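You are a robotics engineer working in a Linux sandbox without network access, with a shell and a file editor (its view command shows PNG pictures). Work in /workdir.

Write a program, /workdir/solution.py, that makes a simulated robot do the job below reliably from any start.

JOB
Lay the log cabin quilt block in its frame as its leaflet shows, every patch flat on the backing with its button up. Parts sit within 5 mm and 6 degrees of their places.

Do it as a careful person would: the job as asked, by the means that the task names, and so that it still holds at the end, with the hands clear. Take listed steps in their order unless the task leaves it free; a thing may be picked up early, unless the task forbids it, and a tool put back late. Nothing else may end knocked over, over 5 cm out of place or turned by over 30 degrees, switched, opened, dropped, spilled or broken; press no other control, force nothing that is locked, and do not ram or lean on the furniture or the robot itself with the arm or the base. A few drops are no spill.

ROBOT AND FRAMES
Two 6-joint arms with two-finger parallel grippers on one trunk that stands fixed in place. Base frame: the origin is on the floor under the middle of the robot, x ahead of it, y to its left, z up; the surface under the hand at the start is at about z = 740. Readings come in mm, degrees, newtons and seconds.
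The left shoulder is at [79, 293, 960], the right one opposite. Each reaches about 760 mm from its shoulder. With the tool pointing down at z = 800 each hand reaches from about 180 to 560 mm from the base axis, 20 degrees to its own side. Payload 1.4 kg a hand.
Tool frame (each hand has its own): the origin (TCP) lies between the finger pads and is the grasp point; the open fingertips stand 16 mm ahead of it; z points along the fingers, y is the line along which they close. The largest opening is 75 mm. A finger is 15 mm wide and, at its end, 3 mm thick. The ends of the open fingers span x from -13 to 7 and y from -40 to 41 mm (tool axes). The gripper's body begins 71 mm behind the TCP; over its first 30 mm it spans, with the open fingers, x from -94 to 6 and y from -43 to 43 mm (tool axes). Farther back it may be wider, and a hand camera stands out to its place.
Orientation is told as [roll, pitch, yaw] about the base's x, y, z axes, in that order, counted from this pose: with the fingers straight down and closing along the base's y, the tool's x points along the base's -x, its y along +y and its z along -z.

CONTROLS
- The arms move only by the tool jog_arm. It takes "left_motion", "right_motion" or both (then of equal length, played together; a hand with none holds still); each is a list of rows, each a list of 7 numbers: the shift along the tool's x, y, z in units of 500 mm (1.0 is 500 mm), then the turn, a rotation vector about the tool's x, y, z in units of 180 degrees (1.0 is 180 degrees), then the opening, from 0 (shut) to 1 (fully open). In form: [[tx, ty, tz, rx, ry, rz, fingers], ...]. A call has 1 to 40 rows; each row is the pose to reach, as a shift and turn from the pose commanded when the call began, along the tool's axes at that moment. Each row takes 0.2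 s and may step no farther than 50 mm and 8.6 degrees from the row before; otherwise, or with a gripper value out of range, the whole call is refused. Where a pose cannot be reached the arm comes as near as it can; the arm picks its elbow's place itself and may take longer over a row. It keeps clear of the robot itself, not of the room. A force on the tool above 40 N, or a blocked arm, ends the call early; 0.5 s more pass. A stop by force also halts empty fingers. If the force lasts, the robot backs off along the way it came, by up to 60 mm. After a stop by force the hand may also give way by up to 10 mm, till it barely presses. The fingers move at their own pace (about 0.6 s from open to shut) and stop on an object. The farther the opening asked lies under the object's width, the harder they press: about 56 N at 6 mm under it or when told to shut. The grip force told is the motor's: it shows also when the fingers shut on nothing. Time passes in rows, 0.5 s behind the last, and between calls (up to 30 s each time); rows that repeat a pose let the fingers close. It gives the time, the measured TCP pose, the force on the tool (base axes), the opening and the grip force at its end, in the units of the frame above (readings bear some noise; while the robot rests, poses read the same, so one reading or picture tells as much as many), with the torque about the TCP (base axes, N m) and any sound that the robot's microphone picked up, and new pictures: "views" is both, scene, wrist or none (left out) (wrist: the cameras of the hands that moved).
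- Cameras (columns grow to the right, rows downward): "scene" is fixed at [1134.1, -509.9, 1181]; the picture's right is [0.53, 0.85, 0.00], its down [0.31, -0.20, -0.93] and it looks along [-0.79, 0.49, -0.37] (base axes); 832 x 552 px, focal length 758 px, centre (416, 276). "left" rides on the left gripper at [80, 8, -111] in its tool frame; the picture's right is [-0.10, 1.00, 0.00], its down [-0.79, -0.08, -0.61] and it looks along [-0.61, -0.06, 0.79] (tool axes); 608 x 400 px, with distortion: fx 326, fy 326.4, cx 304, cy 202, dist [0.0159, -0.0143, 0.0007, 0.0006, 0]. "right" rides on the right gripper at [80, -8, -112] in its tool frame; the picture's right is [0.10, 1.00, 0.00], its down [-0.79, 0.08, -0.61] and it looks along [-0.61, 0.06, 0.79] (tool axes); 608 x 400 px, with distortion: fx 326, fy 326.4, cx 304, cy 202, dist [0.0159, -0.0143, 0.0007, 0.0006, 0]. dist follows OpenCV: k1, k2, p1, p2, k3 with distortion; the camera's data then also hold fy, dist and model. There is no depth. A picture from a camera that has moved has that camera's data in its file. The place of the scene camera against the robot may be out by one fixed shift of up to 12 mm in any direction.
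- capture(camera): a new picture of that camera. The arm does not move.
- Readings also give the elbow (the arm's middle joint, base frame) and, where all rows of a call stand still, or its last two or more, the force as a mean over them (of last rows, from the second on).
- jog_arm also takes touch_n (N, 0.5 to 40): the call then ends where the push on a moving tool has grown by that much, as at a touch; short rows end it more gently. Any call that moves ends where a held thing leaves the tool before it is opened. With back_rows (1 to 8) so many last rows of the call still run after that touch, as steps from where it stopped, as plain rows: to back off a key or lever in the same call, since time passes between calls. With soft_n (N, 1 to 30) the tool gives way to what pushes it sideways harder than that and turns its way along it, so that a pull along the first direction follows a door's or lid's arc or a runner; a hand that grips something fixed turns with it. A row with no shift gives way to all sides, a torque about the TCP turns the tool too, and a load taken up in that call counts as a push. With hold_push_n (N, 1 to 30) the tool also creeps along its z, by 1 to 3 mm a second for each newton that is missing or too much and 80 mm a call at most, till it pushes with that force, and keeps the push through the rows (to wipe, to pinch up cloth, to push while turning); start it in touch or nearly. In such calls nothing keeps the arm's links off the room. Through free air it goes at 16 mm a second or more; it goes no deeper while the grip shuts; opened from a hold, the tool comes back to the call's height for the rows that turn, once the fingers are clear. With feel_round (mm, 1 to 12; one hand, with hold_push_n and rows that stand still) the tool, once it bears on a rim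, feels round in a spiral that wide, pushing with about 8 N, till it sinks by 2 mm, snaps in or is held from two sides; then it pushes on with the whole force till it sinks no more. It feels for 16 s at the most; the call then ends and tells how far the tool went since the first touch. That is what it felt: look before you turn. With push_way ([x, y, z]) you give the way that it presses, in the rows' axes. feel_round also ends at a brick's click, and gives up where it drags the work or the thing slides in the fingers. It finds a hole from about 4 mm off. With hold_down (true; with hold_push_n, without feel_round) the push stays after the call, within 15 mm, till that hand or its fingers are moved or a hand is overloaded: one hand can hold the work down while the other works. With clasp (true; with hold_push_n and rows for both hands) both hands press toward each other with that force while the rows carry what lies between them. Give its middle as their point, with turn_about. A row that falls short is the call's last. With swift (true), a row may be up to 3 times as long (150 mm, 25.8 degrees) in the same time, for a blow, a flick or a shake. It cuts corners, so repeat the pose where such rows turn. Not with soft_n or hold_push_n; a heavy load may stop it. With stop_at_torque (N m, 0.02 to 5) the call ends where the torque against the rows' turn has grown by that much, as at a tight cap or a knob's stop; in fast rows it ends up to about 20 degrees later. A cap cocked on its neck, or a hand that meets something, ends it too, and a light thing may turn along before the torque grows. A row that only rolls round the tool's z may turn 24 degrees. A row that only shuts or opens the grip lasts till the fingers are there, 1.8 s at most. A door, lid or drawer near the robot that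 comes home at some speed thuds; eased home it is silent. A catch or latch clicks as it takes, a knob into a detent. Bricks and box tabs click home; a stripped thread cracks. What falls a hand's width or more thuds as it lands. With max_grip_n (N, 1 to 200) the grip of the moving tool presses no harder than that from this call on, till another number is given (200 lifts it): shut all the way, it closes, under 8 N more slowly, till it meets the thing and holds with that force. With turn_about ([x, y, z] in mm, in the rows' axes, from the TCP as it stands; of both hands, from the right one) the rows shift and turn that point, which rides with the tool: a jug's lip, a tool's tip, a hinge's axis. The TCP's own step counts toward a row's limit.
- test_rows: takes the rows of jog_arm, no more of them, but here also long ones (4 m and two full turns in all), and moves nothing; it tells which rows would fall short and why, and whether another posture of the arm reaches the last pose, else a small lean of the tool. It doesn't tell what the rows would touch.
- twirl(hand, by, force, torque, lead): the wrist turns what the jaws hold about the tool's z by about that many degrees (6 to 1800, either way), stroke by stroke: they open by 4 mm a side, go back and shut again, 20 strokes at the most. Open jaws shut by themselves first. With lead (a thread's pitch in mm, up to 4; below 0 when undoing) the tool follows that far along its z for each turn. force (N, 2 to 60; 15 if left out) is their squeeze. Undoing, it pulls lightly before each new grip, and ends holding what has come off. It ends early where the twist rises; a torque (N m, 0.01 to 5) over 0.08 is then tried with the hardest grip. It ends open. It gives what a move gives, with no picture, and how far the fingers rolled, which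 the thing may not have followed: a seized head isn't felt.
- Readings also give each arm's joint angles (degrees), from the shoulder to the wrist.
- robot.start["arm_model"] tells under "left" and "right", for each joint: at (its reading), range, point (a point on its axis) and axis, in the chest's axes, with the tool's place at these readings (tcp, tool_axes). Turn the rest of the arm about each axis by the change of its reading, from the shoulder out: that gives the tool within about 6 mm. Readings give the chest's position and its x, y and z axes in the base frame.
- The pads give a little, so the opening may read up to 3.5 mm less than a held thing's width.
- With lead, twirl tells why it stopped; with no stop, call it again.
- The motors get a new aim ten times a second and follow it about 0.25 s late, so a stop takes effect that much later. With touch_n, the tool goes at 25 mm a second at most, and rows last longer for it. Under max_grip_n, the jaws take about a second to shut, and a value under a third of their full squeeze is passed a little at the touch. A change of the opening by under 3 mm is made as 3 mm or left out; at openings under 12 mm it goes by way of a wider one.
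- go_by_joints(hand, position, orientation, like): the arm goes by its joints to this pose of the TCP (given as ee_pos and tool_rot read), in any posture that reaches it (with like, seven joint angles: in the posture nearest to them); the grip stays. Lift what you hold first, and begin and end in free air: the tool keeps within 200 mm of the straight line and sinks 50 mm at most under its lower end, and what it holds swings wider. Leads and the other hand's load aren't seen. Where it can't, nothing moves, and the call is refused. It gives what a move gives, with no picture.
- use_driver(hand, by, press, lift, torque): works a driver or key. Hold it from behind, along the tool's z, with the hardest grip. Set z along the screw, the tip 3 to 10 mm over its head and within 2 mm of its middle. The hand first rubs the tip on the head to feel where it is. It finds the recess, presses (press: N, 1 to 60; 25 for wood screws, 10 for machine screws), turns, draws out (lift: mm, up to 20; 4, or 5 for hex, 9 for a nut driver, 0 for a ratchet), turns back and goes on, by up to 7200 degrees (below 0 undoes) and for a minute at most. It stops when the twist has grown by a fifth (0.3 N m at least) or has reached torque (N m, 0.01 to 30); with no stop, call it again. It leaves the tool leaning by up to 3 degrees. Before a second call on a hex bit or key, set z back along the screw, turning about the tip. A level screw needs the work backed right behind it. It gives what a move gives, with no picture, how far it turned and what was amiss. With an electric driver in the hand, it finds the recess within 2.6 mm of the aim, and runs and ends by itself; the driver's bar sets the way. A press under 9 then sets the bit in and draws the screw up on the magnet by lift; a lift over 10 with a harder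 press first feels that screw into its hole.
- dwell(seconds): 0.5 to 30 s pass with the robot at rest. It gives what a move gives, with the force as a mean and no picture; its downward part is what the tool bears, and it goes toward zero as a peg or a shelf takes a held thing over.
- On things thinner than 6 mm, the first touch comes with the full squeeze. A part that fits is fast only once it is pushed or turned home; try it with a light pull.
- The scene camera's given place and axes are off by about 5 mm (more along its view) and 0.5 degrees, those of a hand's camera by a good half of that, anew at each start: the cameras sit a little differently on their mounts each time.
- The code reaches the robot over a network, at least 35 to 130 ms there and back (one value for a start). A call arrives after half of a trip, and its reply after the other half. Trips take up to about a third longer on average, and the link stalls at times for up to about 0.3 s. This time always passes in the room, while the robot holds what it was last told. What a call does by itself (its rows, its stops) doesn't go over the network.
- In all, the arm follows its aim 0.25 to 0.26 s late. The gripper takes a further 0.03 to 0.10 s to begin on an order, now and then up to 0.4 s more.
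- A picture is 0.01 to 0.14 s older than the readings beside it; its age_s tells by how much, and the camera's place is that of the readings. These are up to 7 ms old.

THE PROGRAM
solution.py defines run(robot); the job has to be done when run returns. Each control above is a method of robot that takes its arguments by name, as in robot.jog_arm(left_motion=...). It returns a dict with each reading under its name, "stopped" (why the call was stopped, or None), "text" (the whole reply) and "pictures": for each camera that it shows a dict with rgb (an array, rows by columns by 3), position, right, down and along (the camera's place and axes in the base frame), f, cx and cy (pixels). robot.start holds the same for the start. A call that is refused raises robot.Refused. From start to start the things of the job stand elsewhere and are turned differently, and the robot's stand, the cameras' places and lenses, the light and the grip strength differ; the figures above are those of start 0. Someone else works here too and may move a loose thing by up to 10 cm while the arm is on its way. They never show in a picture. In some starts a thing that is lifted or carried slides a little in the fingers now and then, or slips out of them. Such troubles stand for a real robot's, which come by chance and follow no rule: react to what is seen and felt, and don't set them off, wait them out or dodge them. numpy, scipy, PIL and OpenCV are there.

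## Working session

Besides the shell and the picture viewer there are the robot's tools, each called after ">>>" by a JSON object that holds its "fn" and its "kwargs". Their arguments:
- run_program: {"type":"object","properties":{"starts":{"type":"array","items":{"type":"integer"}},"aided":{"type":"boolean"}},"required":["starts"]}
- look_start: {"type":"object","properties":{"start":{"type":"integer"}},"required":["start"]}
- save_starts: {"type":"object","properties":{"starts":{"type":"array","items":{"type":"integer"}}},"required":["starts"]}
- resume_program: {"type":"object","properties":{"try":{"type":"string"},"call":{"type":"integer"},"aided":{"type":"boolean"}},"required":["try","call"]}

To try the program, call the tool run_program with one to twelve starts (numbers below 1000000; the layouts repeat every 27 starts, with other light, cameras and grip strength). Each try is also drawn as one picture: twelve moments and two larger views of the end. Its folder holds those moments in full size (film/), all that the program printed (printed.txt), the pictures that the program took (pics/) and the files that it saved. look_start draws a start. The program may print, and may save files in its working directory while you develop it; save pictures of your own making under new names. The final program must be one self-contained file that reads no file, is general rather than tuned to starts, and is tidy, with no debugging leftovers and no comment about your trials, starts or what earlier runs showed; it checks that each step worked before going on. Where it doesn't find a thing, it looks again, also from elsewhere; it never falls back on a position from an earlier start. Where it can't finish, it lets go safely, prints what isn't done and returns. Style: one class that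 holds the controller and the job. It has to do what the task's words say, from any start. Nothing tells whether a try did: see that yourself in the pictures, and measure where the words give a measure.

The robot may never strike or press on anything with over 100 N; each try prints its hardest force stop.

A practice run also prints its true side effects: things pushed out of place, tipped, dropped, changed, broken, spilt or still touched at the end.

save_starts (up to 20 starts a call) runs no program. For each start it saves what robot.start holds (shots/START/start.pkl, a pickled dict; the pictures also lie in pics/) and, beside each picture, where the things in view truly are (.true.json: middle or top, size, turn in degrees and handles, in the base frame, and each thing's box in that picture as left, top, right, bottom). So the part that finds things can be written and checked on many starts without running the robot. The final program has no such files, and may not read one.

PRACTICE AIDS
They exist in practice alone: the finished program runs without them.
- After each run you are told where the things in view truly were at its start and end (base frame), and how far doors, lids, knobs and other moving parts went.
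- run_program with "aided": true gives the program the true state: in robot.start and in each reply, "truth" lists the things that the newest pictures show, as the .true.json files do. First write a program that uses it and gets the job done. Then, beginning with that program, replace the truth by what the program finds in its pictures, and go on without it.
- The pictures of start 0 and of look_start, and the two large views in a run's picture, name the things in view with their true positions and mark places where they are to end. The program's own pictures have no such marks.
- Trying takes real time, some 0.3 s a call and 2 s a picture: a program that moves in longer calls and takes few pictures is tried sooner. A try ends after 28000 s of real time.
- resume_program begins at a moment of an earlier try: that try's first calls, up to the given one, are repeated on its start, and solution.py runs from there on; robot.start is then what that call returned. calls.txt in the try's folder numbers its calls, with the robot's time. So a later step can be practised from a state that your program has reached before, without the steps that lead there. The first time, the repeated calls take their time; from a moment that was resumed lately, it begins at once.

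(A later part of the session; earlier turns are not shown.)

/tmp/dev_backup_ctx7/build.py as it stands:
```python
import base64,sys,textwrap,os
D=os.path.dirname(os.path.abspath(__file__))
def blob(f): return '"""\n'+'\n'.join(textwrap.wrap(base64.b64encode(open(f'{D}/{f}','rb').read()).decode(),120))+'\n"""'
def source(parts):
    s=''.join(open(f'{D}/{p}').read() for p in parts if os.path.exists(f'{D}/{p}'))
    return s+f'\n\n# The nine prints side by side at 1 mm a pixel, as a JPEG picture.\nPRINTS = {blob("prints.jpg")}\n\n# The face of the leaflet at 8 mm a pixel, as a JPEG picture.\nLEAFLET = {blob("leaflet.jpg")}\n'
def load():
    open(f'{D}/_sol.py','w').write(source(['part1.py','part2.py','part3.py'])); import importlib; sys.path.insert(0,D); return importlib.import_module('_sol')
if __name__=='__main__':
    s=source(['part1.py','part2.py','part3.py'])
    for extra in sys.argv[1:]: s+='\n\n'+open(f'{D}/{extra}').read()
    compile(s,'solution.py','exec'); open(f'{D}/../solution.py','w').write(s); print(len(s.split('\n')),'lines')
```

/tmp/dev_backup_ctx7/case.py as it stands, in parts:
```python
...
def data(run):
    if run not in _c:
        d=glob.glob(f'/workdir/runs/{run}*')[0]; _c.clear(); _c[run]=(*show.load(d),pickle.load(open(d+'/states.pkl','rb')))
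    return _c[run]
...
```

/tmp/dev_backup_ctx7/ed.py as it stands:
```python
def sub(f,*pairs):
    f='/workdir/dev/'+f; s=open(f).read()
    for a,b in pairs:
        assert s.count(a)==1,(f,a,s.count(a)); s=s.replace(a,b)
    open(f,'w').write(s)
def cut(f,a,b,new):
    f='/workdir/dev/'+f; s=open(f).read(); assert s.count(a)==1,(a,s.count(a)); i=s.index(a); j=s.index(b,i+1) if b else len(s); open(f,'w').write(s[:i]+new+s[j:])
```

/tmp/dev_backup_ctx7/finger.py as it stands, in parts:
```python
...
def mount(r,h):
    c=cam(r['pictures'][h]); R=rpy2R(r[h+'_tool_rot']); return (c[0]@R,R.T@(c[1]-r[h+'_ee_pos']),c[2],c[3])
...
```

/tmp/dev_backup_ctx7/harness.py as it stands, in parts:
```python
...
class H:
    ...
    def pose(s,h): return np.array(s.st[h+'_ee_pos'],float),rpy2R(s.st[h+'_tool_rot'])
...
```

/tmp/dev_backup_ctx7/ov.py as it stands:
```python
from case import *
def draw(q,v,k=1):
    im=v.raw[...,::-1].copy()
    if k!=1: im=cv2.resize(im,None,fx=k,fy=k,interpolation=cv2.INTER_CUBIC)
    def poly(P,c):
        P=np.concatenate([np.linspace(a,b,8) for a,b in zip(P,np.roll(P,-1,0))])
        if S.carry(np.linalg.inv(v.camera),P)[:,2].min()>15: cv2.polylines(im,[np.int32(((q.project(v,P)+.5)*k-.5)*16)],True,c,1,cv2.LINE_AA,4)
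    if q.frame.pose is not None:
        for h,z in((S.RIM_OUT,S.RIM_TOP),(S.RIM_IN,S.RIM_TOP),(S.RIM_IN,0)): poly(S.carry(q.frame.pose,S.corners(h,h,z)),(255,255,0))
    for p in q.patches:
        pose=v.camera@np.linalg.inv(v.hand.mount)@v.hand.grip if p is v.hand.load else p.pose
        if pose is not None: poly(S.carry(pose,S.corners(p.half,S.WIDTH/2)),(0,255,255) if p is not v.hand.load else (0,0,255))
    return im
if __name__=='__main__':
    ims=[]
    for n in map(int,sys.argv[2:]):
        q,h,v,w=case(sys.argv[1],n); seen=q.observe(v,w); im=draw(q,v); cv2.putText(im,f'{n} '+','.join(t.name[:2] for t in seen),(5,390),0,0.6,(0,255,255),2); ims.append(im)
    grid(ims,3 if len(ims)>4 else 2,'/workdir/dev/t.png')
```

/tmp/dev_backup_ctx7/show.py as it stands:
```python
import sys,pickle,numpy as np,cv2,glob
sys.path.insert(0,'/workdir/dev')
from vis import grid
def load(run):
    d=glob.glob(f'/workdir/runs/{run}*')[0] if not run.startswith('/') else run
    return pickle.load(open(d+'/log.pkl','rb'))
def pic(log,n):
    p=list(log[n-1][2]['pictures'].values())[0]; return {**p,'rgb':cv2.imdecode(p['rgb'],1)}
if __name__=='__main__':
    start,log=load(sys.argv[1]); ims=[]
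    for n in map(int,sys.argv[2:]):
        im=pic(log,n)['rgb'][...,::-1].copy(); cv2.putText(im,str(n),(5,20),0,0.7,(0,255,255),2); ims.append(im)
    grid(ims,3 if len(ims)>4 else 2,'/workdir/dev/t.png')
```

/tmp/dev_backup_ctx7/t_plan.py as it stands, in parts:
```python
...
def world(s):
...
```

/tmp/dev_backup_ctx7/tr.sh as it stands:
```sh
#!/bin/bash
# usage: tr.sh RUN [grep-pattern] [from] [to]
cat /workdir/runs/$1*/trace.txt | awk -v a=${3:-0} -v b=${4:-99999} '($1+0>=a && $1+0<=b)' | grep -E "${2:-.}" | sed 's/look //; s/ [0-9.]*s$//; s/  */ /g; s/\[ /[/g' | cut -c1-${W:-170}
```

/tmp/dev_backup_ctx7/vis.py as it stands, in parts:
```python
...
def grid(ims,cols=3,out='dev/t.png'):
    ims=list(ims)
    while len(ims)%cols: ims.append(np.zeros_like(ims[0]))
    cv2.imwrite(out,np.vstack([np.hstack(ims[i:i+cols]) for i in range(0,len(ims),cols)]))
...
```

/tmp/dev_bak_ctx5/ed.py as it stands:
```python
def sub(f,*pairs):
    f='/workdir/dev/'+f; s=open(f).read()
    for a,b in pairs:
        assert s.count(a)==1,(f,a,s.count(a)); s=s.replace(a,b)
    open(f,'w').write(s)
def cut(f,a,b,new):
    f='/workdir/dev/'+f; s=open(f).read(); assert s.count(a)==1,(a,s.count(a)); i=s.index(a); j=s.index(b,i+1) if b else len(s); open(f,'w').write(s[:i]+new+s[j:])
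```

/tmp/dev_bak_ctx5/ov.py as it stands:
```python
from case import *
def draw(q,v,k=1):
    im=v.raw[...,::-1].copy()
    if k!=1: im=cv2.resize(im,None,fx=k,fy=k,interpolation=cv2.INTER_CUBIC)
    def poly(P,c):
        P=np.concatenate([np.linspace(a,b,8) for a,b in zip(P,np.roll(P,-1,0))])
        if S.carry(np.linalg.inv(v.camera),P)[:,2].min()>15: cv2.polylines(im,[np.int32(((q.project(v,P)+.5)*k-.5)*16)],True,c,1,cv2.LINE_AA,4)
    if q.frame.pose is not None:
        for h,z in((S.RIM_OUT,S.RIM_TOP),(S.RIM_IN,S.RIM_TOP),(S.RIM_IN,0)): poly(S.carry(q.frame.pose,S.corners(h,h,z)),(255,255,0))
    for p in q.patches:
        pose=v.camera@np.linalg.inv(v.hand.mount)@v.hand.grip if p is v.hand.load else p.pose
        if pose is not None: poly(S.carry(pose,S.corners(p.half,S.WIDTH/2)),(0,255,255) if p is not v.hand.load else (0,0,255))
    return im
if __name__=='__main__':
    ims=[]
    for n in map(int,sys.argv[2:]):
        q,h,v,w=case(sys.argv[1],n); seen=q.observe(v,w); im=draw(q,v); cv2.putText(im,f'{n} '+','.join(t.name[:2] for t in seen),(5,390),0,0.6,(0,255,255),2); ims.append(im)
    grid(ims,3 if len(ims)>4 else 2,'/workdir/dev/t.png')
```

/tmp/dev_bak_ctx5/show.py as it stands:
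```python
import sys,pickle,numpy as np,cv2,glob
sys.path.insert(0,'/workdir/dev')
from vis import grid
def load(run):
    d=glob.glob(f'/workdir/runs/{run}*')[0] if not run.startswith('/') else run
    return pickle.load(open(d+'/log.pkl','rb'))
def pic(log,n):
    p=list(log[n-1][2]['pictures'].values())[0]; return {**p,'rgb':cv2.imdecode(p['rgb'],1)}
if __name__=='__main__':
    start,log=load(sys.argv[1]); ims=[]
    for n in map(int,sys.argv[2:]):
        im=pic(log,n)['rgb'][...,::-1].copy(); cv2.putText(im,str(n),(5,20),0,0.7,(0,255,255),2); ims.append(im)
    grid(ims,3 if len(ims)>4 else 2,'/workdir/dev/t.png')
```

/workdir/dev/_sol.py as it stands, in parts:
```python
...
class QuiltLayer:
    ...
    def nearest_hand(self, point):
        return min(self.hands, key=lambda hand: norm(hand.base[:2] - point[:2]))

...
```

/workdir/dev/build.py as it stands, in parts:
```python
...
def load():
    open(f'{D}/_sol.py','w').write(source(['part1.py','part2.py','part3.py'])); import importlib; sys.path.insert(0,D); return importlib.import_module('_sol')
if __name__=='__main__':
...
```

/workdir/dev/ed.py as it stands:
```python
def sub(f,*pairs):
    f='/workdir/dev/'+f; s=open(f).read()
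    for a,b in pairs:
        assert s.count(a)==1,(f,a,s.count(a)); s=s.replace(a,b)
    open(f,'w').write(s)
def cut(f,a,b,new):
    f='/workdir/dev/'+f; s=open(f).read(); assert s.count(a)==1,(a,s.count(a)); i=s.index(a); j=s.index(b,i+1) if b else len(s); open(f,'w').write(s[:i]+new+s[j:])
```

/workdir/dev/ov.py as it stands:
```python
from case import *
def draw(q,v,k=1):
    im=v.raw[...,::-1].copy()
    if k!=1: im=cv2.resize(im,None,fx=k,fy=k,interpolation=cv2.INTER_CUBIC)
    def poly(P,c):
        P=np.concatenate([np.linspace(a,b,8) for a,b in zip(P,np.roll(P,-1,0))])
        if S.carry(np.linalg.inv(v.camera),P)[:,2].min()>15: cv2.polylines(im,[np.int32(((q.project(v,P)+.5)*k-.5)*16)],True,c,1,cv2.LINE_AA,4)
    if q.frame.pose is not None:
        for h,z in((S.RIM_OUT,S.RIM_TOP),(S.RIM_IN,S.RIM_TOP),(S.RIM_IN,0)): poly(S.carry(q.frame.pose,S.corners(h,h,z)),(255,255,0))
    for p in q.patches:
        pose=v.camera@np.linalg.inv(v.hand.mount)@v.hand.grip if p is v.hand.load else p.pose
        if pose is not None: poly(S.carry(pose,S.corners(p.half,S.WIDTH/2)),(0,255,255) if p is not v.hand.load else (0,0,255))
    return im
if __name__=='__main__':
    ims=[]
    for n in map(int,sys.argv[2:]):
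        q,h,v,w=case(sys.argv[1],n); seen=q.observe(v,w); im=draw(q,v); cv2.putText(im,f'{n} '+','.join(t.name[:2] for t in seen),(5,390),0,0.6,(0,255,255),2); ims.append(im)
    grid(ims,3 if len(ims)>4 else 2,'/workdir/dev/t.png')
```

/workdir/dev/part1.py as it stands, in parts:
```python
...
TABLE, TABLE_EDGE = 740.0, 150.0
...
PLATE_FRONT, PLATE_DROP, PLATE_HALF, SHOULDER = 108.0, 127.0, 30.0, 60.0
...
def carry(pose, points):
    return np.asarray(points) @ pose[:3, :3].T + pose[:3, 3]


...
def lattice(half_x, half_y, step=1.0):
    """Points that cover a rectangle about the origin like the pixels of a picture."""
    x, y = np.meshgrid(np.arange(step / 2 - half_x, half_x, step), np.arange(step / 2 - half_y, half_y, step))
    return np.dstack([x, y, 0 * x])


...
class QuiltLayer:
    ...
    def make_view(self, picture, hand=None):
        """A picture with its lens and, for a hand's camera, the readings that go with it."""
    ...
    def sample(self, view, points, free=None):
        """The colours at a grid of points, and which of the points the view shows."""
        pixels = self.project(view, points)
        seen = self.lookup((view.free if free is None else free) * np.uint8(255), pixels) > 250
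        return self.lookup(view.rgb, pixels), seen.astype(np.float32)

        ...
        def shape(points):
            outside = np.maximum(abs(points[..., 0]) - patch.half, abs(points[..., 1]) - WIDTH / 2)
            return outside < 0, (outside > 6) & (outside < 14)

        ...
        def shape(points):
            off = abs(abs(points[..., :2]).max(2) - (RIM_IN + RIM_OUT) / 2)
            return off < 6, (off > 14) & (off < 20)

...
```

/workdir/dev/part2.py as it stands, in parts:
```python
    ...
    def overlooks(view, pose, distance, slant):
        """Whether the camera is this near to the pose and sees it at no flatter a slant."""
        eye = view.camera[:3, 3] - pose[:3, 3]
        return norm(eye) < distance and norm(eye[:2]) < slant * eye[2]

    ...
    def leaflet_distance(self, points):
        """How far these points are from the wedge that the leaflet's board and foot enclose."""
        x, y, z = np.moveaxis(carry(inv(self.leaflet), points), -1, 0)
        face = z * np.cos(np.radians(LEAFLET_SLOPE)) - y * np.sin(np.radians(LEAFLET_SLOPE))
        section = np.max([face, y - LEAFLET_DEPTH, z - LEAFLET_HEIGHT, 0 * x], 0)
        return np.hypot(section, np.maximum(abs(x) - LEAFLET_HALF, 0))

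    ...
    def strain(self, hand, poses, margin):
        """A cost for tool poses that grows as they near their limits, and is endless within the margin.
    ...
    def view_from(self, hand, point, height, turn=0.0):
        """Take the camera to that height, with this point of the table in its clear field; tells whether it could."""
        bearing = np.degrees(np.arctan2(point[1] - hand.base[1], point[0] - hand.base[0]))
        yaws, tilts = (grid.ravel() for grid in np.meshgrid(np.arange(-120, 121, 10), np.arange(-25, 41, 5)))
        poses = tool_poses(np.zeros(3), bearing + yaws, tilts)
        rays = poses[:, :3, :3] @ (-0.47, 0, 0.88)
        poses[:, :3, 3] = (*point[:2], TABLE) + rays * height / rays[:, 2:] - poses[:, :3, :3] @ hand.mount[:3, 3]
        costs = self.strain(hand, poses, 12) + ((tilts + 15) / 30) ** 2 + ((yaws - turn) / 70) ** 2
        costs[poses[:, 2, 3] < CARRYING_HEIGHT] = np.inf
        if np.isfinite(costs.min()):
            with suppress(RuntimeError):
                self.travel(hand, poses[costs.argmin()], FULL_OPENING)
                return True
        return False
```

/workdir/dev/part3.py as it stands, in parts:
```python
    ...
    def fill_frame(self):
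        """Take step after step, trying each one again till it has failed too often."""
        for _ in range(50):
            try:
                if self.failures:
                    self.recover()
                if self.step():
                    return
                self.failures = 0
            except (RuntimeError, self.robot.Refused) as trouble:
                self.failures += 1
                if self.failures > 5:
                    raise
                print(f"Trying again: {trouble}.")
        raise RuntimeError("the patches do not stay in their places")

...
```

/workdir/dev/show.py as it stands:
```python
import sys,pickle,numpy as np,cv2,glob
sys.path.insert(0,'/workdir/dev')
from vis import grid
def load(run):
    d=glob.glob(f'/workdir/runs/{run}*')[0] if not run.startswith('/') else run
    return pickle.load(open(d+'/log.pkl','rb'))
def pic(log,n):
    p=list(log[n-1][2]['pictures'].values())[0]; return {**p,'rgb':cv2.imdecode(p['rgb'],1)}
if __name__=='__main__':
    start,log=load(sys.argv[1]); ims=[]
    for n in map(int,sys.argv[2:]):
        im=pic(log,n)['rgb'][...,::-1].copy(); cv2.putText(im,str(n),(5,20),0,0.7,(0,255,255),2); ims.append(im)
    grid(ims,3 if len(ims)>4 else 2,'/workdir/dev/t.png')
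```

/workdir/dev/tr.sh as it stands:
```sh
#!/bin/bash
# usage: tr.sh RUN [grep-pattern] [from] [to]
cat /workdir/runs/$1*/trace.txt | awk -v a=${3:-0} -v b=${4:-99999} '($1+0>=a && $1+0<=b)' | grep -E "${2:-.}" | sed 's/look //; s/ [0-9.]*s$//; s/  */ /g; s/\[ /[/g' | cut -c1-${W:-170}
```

```bash
cd /workdir/dev && cat t_plan.py; cat debug.py; ./tr.sh 030_start1014 'find|observe|view_from' 0 75 | head -60
```

```text
import sys,time; sys.path.insert(0,'dev')
import build; S=build.load()
from vis import *
from types import SimpleNamespace as NS
np.set_printoptions(precision=0,suppress=True,linewidth=200)
def world(s):
    d=pickle.load(open(f'shots/{s}/start.pkl','rb')); t=truth(s); rob=NS(start=d); q=S.QuiltLayer(rob)
    for p,x in zip(q.patches,[x for x in t if 'patch' in x['name']]): p.pose=S.planar(*x['centre'][:2],753,x['yaw']+90)
    f=[x for x in t if 'frame' in x['name']][0]; q.frame.pose=S.planar(*f['centre'][:2],746,f['yaw'])
    q.face=q.find_leaflet([q.make_view(d["pictures"]["scene"])]); q.leaflet_home=q.leaflet
    q.paint(q.bare,np.array([(165,-345),(800,-345),(800,450),(165,450)]),1)
    def jog(hand,poses,opening=None,**k):
        hand.command=hand.reading=poses[-1]; q.rows+=len(poses)
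    q.jog=jog; q.rows=0
    return q
if __name__=='__main__':
  for s in map(int,sys.argv[1:]) if sys.argv[1:] else range(27):
    if s==3: continue
    t0=time.time(); q=world(s); out=[]
    def go(h,a,b):
        q.travel(h,S.over(a,S.HOVER)); q.travel(h,S.over(b,S.HOVER))
    def aside(p,place,keep):
        for k in range(6):
            h,g,pose=q.dare(p.name,q.plan_aside,p,place,keep); out.append('!%d'%q.daring if q.daring else '')
            try: go(h,p.pose@g,pose@g); break
            except RuntimeError as e: out.append('noway')
        q.daring=0; p.pose=pose; out.append(f'[{p.name[:2]}{h.name[0]}{np.degrees(np.arccos(min(1,-g[2,2]))):.0f}]')
    try:
        for h,pts in zip(q.hands,([(640, -110), (510, -220), (350, -270), (240, -190), (250, -20), (400, -20)],[(240,230),(400,140),(580,70)])):
            for pt in pts:
                if not q.view_from(h,pt,270): out.append(f'noview{pt}')
        if not q.layers(q.frame.pose,25):
            place=q.plan_place(); out.append(str(place[:2,3]))
            for _ in range(9):
                b=q.in_the_way(place,10)
                if not b: break
                aside(min(b,key=lambda p:p.pose[0,3]),place,q.corridor(place,22))
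            h,g=q.plan_draw(place,8) or q.plan_draw(place,-10); go(h,q.frame.pose@g,place@g); out.append(f'F{h.name[0]}{np.degrees(np.arccos(-g[2,2])):.0f}'); q.frame.pose=place
        for p in q.patches:
            for _ in range(3):
                pl=q.plan_lay(p,10) or q.plan_lay(p,3)
                if pl: break
                aside(p,q.frame.pose,q.footprint(q.frame,margin=10))
            h,g,c=pl; go(h,p.pose@g,q.frame.pose@c@g); p.pose=q.frame.pose@c; p.in_frame=c; out.append(f'{h.name[0]}{np.degrees(np.arccos(min(1,-g[2,2]))):.0f}')
    except Exception as e: out.append(repr(e))
    print(s,*out,q.rows,f'{time.time()-t0:.0f}s',flush=True)
import sys, pickle, time, traceback, inspect
np.set_printoptions(precision=1, suppress=True, linewidth=200)


class Tap:
    def __init__(s, robot):
        s.r, s.start, s.Refused, s.log, s.clock = robot, robot.start, robot.Refused, [], 0

    def __getattr__(s, name):
        def call(**kw):
            reply = getattr(s.r, name)(**kw)
            s.clock = reply.get("clock", s.clock)
            keep = {k: v for k, v in reply.items() if k != "text" or reply.get("stopped") or "out of reach" in v}
            keep["pictures"] = {c: {**p, "rgb": cv2.imencode(".png", p["rgb"])[1]} for c, p in reply.get("pictures", {}).items()}
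            s.log.append((name, kw, keep))
            return reply
        return call


class Debug(QuiltLayer):
    out, states = [], {}

    def say(s, *a):
        s.out.append(f"{len(s.robot.log)} " + " ".join(str(x) for x in a))

    def observe(s, view, wanted=()):
        s.states[len(s.robot.log)] = pickle.dumps(({k: v for k, v in vars(s).items() if k in ("hands", "patches", "frame", "leaflet")}, view.hand.name, [w.name for w in wanted]))
        t = time.time(); seen = super().observe(view, wanted); h = view.hand; tool = view.camera @ inv(h.mount)
        line = f"look {h.name[0]} {tool[:3, 3].round().astype(int)} e{h.error} op{view.opening} " + ",".join(x.name[:2] for x in seen)
        if h.load:
            rel = untwist(inv(h.load.cell) @ inv(s.frame.pose) @ tool @ h.grip @ planar(yaw=h.load.period * round((heading(s.frame.pose @ h.load.cell) - heading(tool @ h.grip)) / h.load.period)))
            c = h.load.cell[:3, :3]; line += f" held{h.grip[:3, 3]} " + (f"cell{np.r_[c @ rel[:3], rel[3:]]}" if norm(rel[:2]) < 40 else "")
        for w in wanted if len(wanted) < 3 else ():
            if w.pose is not None and not h.load:
                line += f" {w.name}@{(inv(tool) @ w.pose)[:3, 3]}" if w is not s.frame else f" frame{w.pose[:2, 3]} {heading(w.pose):.1f}"
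        s.say(line, f"{time.time() - t:.1f}s")
        return seen

    def block(s):
        s.say("block", " ".join(f"{p.name[:2]}{np.r_[(p.in_frame - p.cell)[:2, 3], wrap(heading(p.in_frame) - heading(p.cell), p.period)]}" for p in s.patches if p.in_frame is not None), [p.name for p in s.patches if not s.lies_flat(p, p.pose)] or "")

    def lay(s, hand, patch, *a):
        s.say("LAY", patch.name, hand.name, f"tilt {np.degrees(np.arccos(min(1, -a[0][2, 2]))):.0f} yaw {heading(a[0]):.0f}")
        super().lay(hand, patch, *a)

    def inspect(s):
        super().inspect(); s.block()

    def set_aside(s, patch, *a):
        s.say("ASIDE", patch.name); super().set_aside(patch, *a)

    def plan_place(s):
        p = super().plan_place(); s.say("PLACE", *((p[:2, 3], heading(p)) if p is not None else ("[none]",))); return p

    def survey(s):
        super().survey(); s.say("MAP", [(t.name[:2], *t.pose[:2, 3].round().astype(int).tolist(), round(heading(t.pose))) for t in s.things()])

    def recover(s):
        s.say("RECOVER"); super().recover()

    def step(s):
        try:
            return super().step()
        except Exception:
            s.say("FAIL", traceback.format_exc().strip().split("\n")[-1], [f.name for f in traceback.extract_tb(sys.exc_info()[2])][2:]); raise

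    def press(s, hand, poses):
        s.say("PRESS", len(poses)); return super().press(hand, poses)


def run(robot):
    tap = Tap(robot); q = Debug(tap); t = time.time()
    try:
        q.do_job()
    except Exception:
        q.say(traceback.format_exc()); print(traceback.format_exc()[-600:])
    finally:
        open("trace.txt", "w").write("\n".join(q.out) + "\n")
        pickle.dump((robot.start, tap.log), open("log.pkl", "wb"))
        pickle.dump(q.states, open("states.pkl", "wb"))
        print(len(tap.log), "calls", round(time.time() - t), "s")
```

```bash
cd /workdir/dev && ./tr.sh 030_start1014 . 0 80 | head -50; cat case.py; cd /workdir; (for s in 0 4 11 15 9; do python dev/t_plan.py $s & sleep 1; done; wait)
```

```text
15 r [495 -146 923] e[1.4 -1.1 2. ] op75.0 re,ye,fr
15 r [446 -222 901] e[3.3 -1.2 1.9] op75.0 pi,fr
15 r [322 -264 890] e[2.4 -0.8 1.9] op75.0 te,pu
15 r [236 -183 882] e[1.7 -0.6 1.8] op75.0 te
15 r [234 -25 885] e[0.1 -0.7 1.9] op75.0 te,bl,pi,cr,gr
15 r [360 -41 895] e[1.5 -1.2 1.7] op75.0 bl,pi,cr,fr
22 l [158 210 907] e[0. 0. 0.] op75.0 
22 l [370 145 886] e[1.6 -0.1 -1.7] op75.0 ye,cr,gr
22 l [474 108 916] e[1.7 -0.1 -1.7] op75.0 ye
25 r [220 -250 846] e[1.5 -1.2 1.7] op75.0 
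27 r [232 -130 854] e[-0.4 -0.8 2.1] op75.0 te,bl,pi
29 r [237 42 860] e[-1.5 -0.9 2.5] op75.0 bl,gr
33 l [202 180 876] e[1.7 -0.1 -1.7] op75.0 
36 r [350 -261 849] e[1. -0.5 2.2] op75.0 pu
38 r [350 -110 853] e[1.7 -1.1 1.7] op75.0 te,pi,fr
40 r [360 27 863] e[-0.4 -1. 2. ] op75.0 re,bl,cr,gr
43 l [292 140 896] e[1.7 -0.1 -1.7] op75.0 
46 r [479 -284 861] e[3.6 -0.6 1.3] op75.0 pu,fr
48 r [466 -149 864] e[2.6 -1.3 2.2] op75.0 pi,fr
50 r [441 -18 882] e[1. -1.9 2.1] op75.0 ye,gr,fr
53 l [468 154 886] e[1.7 -0.1 -1.7] op75.0 
56 r [537 -299 889] e[2.3 -1.1 2.2] op75.0 fr
58 r [524 -180 889] e[2.8 -1.6 2.5] op75.0 fr
60 r [523 -71 906] e[4.4 -1.7 2.3] op75.0 re,fr
63 l [541 164 899] e[1.7 -0.1 -1.7] op75.0 
66 r [233 -251 845] e[3.7 -0.9 1.5] op75.0 te,pi
68 r [227 -79 842] e[0.6 -0.9 1.7] op75.0 te,bl,cr
70 r [216 87 847] e[-2. -1.2 2. ] op75.0 wh,bl,cr white patch@[-9. 85.2 95.1]
70 MAP [('fr', 581, -98, 7), ('re', 554, 41, -109), ('ye', 471, 114, -149), ('wh', 177, 165, -36), ('te', 277, -115, -111), ('bl', 190, 35, -49), ('pi', 376, -104, 113), 
70 PLACE [375. -255.] 6.530853742772882
70 ASIDE purple patch
72 r [332 -189 824] e[-2. -1.3 3.2] op23.8 pu purple patch@[15.4 -2.6 71.6]
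74 r [338 -202 788] e[-1.6 -1.4 3.3] op23.8 pu purple patch@[12.3 0.2 32.7]
78 r [326 -192 824] e[-1.6 -1.4 3.3] op12.7 pu held[6.1 -1.1 17.5] 
80 r [612 -308 825] e[-1.6 -1.4 3.3] op12.7 pu held[6.1 -1.1 17.5] 
import sys,pickle,glob,numpy as np,cv2
sys.path.insert(0,'/workdir/dev')
import build,show; S=build.load()
from vis import grid
from types import SimpleNamespace as NS
np.set_printoptions(precision=2,suppress=True,linewidth=200)
_c={}
def data(run):
    if run not in _c:
        d=glob.glob(f'/workdir/runs/{run}*')[0]; _c.clear(); _c[run]=(*show.load(d),pickle.load(open(d+'/states.pkl','rb')))
    return _c[run]
def case(run,n,cls=None):
    start,log,states=data(run); q=(cls or S.QuiltLayer)(NS(start=start)); st,name,wanted=pickle.loads(states[n])
    fresh=[p.print for p in q.patches]
    for p,f in zip(st['patches'],fresh):
        p.print=max((np.ascontiguousarray(np.rot90(f,r)) for r in range(0,4,p.period//90)),key=lambda a:-abs(a-p.print).sum())
        p.blur=S.SQUARE_BLUR if p.length==30 else S.BLUR
    st['frame'].blur=S.BLUR; st['frame'].half=st['frame'].half_width=S.RIM_OUT
    for p in st['patches']: p.half_width=S.WIDTH/2
    for h in st['hands']: h.refused=[]
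    vars(q).update(st); hand=[h for h in q.hands if h.name==name][0]
    view=q.make_view(show.pic(log,n),hand)
    return q,hand,view,[t for t in q.things() if t.name in wanted]
def big(im,k=6): return cv2.resize(np.uint8(np.clip(im[...,::-1]*150,0,255)),None,fx=k,fy=k,interpolation=cv2.INTER_NEAREST)
0 [ 480. -195.]  [pir0]  [pur10] Fl25 r5  [yel5] r5 r5 r0 r0 r0 r10 r10 r0 768 14s
11 [ 480. -210.]  [ter0] Fr45 !10 [rel45] r0 r0 r0 r0 r5 r20 r0 r20  [pul5] r5 797 17s
9 [435.  45.]  [yel0]  [crl10]  [grl10] Fl25 l5 l10 l5 l5 !10 [bll25] l5  [pir30] l5 l5 l10 l10 724 17s
15 [ 420. -225.]  [pul30]  [pil5] Fr15  [rel25] r0  [yel5] r0 !10 [whr20] r0 r0 r5 r5 r5 r5  [pul25] r5 925 19s
4 [ 510. -180.]  [rer10]  [pul5]  [pir53] Fl50 r5 r20  [whl5] r0 r0  [bll5] r5 r5 r15 r5 r0 940 22s
```

```bash
cd /workdir/dev && cat > t_miss.py <<'EOF'
from ov import *
import show
run='030_start1014'; start,log,states=data(run)
ims=[]
for n in (18,29,33,70):
    p=[v for v in log[n-1][2]['pictures'].values()]
    im=cv2.imdecode(p[0]['rgb'],1)[...,::-1].copy() if p else np.zeros((400,608,3),np.uint8)
    cv2.putText(im,str(n),(5,390),0,0.6,(0,255,255),2); ims.append(im)
grid(ims,2,'/workdir/dev/t.png')
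print([i+1 for i,l in enumerate(log[:34]) if l[2]['pictures']])
EOF
python t_miss.py
```

```text
[5, 7, 9, 11, 13, 15, 18, 20, 22, 25, 27, 29, 33]
```

View /workdir/dev/t.png

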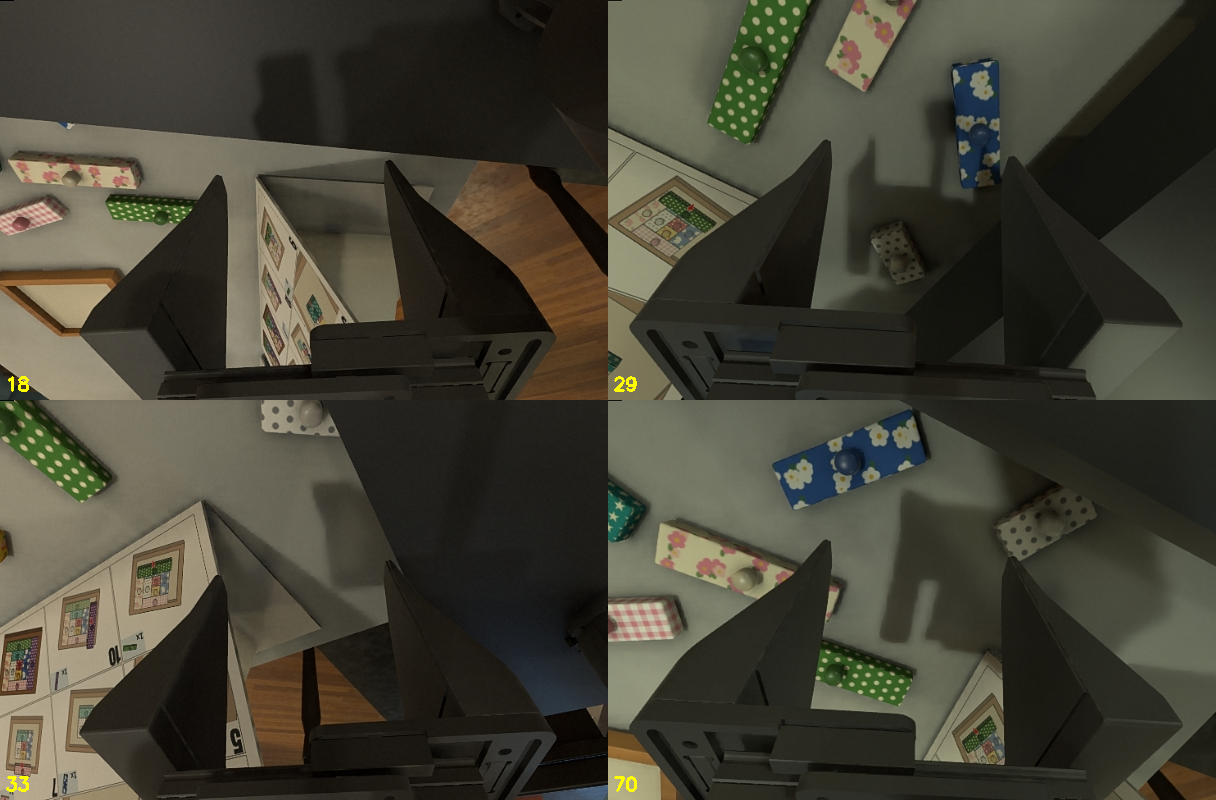

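```bash
cd /workdir && cat > dev/t_cover.py <<'EOF'
import sys; sys.path.insert(0,'dev')
from t_plan import *
def good(q,hand,pose,patch,pic):
    hand.reading=pose; hand.opening=75.; v=q.make_view(pic,hand)
    P=S.carry(patch.pose,S.lattice(patch.half,S.WIDTH/2,5)); seen=q.sample(v,P)[1]>0
    C=v.camera[:3,3]; L=P[...,None,:]+np.linspace(0,1,40)[:,None]*(C-P[...,None,:])
    blocked=((L[...,0]<hand.base[0]+S.PLATE_FRONT)&(abs(L[...,2]-hand.base[2]+S.PLATE_DROP)<S.PLATE_HALF)).any(-1)
    if q.leaflet is not None: blocked|=(q.leaflet_distance(L)<=0)[...,2:].any(-1)&(q.leaflet_distance(P)>0)
    ok=seen&~blocked; n=ok.shape[1]
    return ok.mean()>0.8 and ok[:,n//2-1:n//2+1].all() and q.overlooks(v,patch.pose,330,0.8)
def one(s):
    q=world(s); poses=[]; out=[]
    q.travel=lambda h,g,o=None: poses.append((h,g))
    for pt in S.SURVEY: q.view_from(q.nearest_hand(pt),pt,270)
    n=len(poses)
    for turn in (40,-40):
        for pt in SW:
            for h in sorted(q.hands,key=lambda h:np.linalg.norm(h.base[:2]-pt)):
                if q.view_from(h,pt,230,turn): break
    for p in q.patches:
        g=[good(q,h,pose,p,q.robot.start['pictures'][h.name]) for h,pose in poses]
        if sum(g[:n])==0: out.append(f'{p.name[:2]}{p.pose[:2,3].round().astype(int).tolist()} {sum(g[:n])}/{sum(g[n:])}@{(g[n:]+[True]).index(True)}')
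    return s,n,len(poses)-n,out
SW=[(x, y) for x in (230, 370, 510, 650) for y in (-260, -90, 80, 250)]
if __name__=='__main__':
    from multiprocessing import Pool
    with Pool(6) as P:
        for r in P.imap(one,[s for s in range(40) if s%27!=3]):
            if r[3] or r[1]<9: print(*r)
EOF
nproc; OMP_NUM_THREADS=1 OPENBLAS_NUM_THREADS=1 python dev/t_cover.py
```

```text
2
1 9 32 ['cr[508, -124] 0/4@5', 'gr[401, 77] 0/3@6']
2 9 32 ['cr[354, -171] 0/2@20']
4 9 32 ['re[529, -16] 0/2@14', 'bl[473, 137] 0/4@10', 'pi[724, -93] 0/0@32']
5 9 32 ['cr[363, 63] 0/4@6']
6 9 32 ['pi[255, 147] 0/3@3', 'gr[450, 141] 0/3@10']
8 9 32 ['re[190, -106] 0/3@1']
9 9 32 ['pi[634, -159] 0/0@32', 'pu[383, -135] 0/2@5']
10 9 32 ['te[280, 128] 0/4@3']
11 9 32 ['re[683, 152] 0/0@32']
12 9 32 ['gr[666, 45] 0/0@32']
13 9 32 ['wh[636, -190] 0/0@32']
14 9 32 ['cr[625, -349] 0/2@8', 'pu[574, -45] 0/0@32']
15 9 32 ['wh[180, 152] 0/1@18', 'bl[199, 23] 0/3@2']
16 9 32 ['te[624, -177] 0/0@32']
17 9 32 ['wh[369, -190] 0/4@4', 'te[602, 63] 0/1@15']
18 9 32 ['pi[371, -191] 0/4@4', 'gr[483, 168] 0/4@10', 'pu[272, 144] 0/2@3']
20 9 32 ['gr[420, 57] 0/4@6']
21 9 32 ['re[597, 86] 0/1@15']
23 9 32 ['te[580, 277] 0/2@15', 'bl[334, 272] 0/2@7', 'cr[596, 175] 0/3@15', 'pu[575, 54] 0/0@32']
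24 9 32 ['re[627, -139] 0/0@32']
25 9 32 ['te[437, -49] 0/3@10', 'gr[187, 137] 0/2@2']
28 9 32 ['cr[508, -124] 0/4@5', 'gr[401, 77] 0/3@6']
29 9 32 ['wh[266, 263] 0/2@3', 'cr[354, -171] 0/2@20']
31 9 32 ['re[529, -17] 0/2@14', 'pi[724, -93] 0/0@32']
32 9 32 ['cr[363, 63] 0/4@6']
33 9 32 ['gr[450, 141] 0/3@10']
35 9 32 ['re[190, -106] 0/3@1']
36 9 32 ['pi[634, -159] 0/0@32']
37 9 32 ['te[280, 128] 0/4@3']
38 9 32 ['re[683, 152] 0/0@32']
39 9 32 ['gr[666, 45] 0/0@32']
```

```bash
cd /workdir && sed -i 's/ok.mean()>0.8/ok.mean()>0.7/; s/330,0.8)/380,1.1)/; s/Pool(6)/Pool(2)/' dev/t_cover.py && export OMP_NUM_THREADS=1 OPENBLAS_NUM_THREADS=1 && python dev/t_cover.py > /tmp/c0.txt; cd dev && python - <<'EOF'
from ed import *
sub('part2.py',('''        poses[:, :3, 3] = (*point[:2], TABLE) + rays * height / rays[:, 2:] - poses[:, :3, :3] @ hand.mount[:3, 3]
        costs = self.strain(hand, poses, 12) + ((tilts + 15) / 30) ** 2 + ((yaws - turn) / 70) ** 2
''','''        cameras = (*point[:2], TABLE) + rays * height / rays[:, 2:]
        poses[:, :3, 3] = cameras - poses[:, :3, :3] @ hand.mount[:3, 3]
        costs = self.strain(hand, poses, 12) + ((tilts + 15) / 30) ** 2 + ((yaws - turn) / 70) ** 2
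        # From over the plate, the table's near edge is hidden.
        costs += (np.maximum(hand.base[0] + PLATE_FRONT + 20 - cameras[:, 0], 0) / 25) ** 2
'''))
EOF
cd ..; python dev/t_cover.py > /tmp/c1.txt; cat /tmp/c0.txt; echo; diff /tmp/c0.txt /tmp/c1.txt | grep '^[<>]'
```

```text
2 9 32 ['cr[354, -171] 0/3@8']
4 9 32 ['pi[724, -93] 0/0@32']
5 9 32 ['cr[363, 63] 0/5@6']
8 9 32 ['re[190, -106] 0/4@1']
11 9 32 ['re[683, 152] 0/0@32']
12 9 32 ['gr[666, 45] 0/1@15']
15 9 32 ['wh[180, 152] 0/2@2']
17 9 32 ['wh[369, -190] 0/4@4']
18 9 32 ['pi[371, -191] 0/4@4', 'gr[483, 168] 0/6@7']
23 9 32 ['bl[334, 272] 0/2@7']
25 9 32 ['gr[187, 137] 0/2@2']
29 9 32 ['wh[266, 263] 0/3@3', 'cr[354, -171] 0/3@8']
31 9 32 ['pi[724, -93] 0/0@32']
32 9 32 ['cr[363, 63] 0/5@6']
35 9 32 ['re[190, -106] 0/4@1']
38 9 32 ['re[683, 152] 0/0@32']
39 9 32 ['gr[666, 45] 0/1@15']

< 15 9 32 ['wh[180, 152] 0/2@2']
```

```bash
cd /workdir/dev && python - <<'EOF'
from ed import *
sub('part3.py',('for _ in range(50):','for _ in range(60):'),('if self.failures > 5:','if self.failures > 7:'))
EOF
cd .. && python dev/build.py debug.py
```

```text
1794 lines
```

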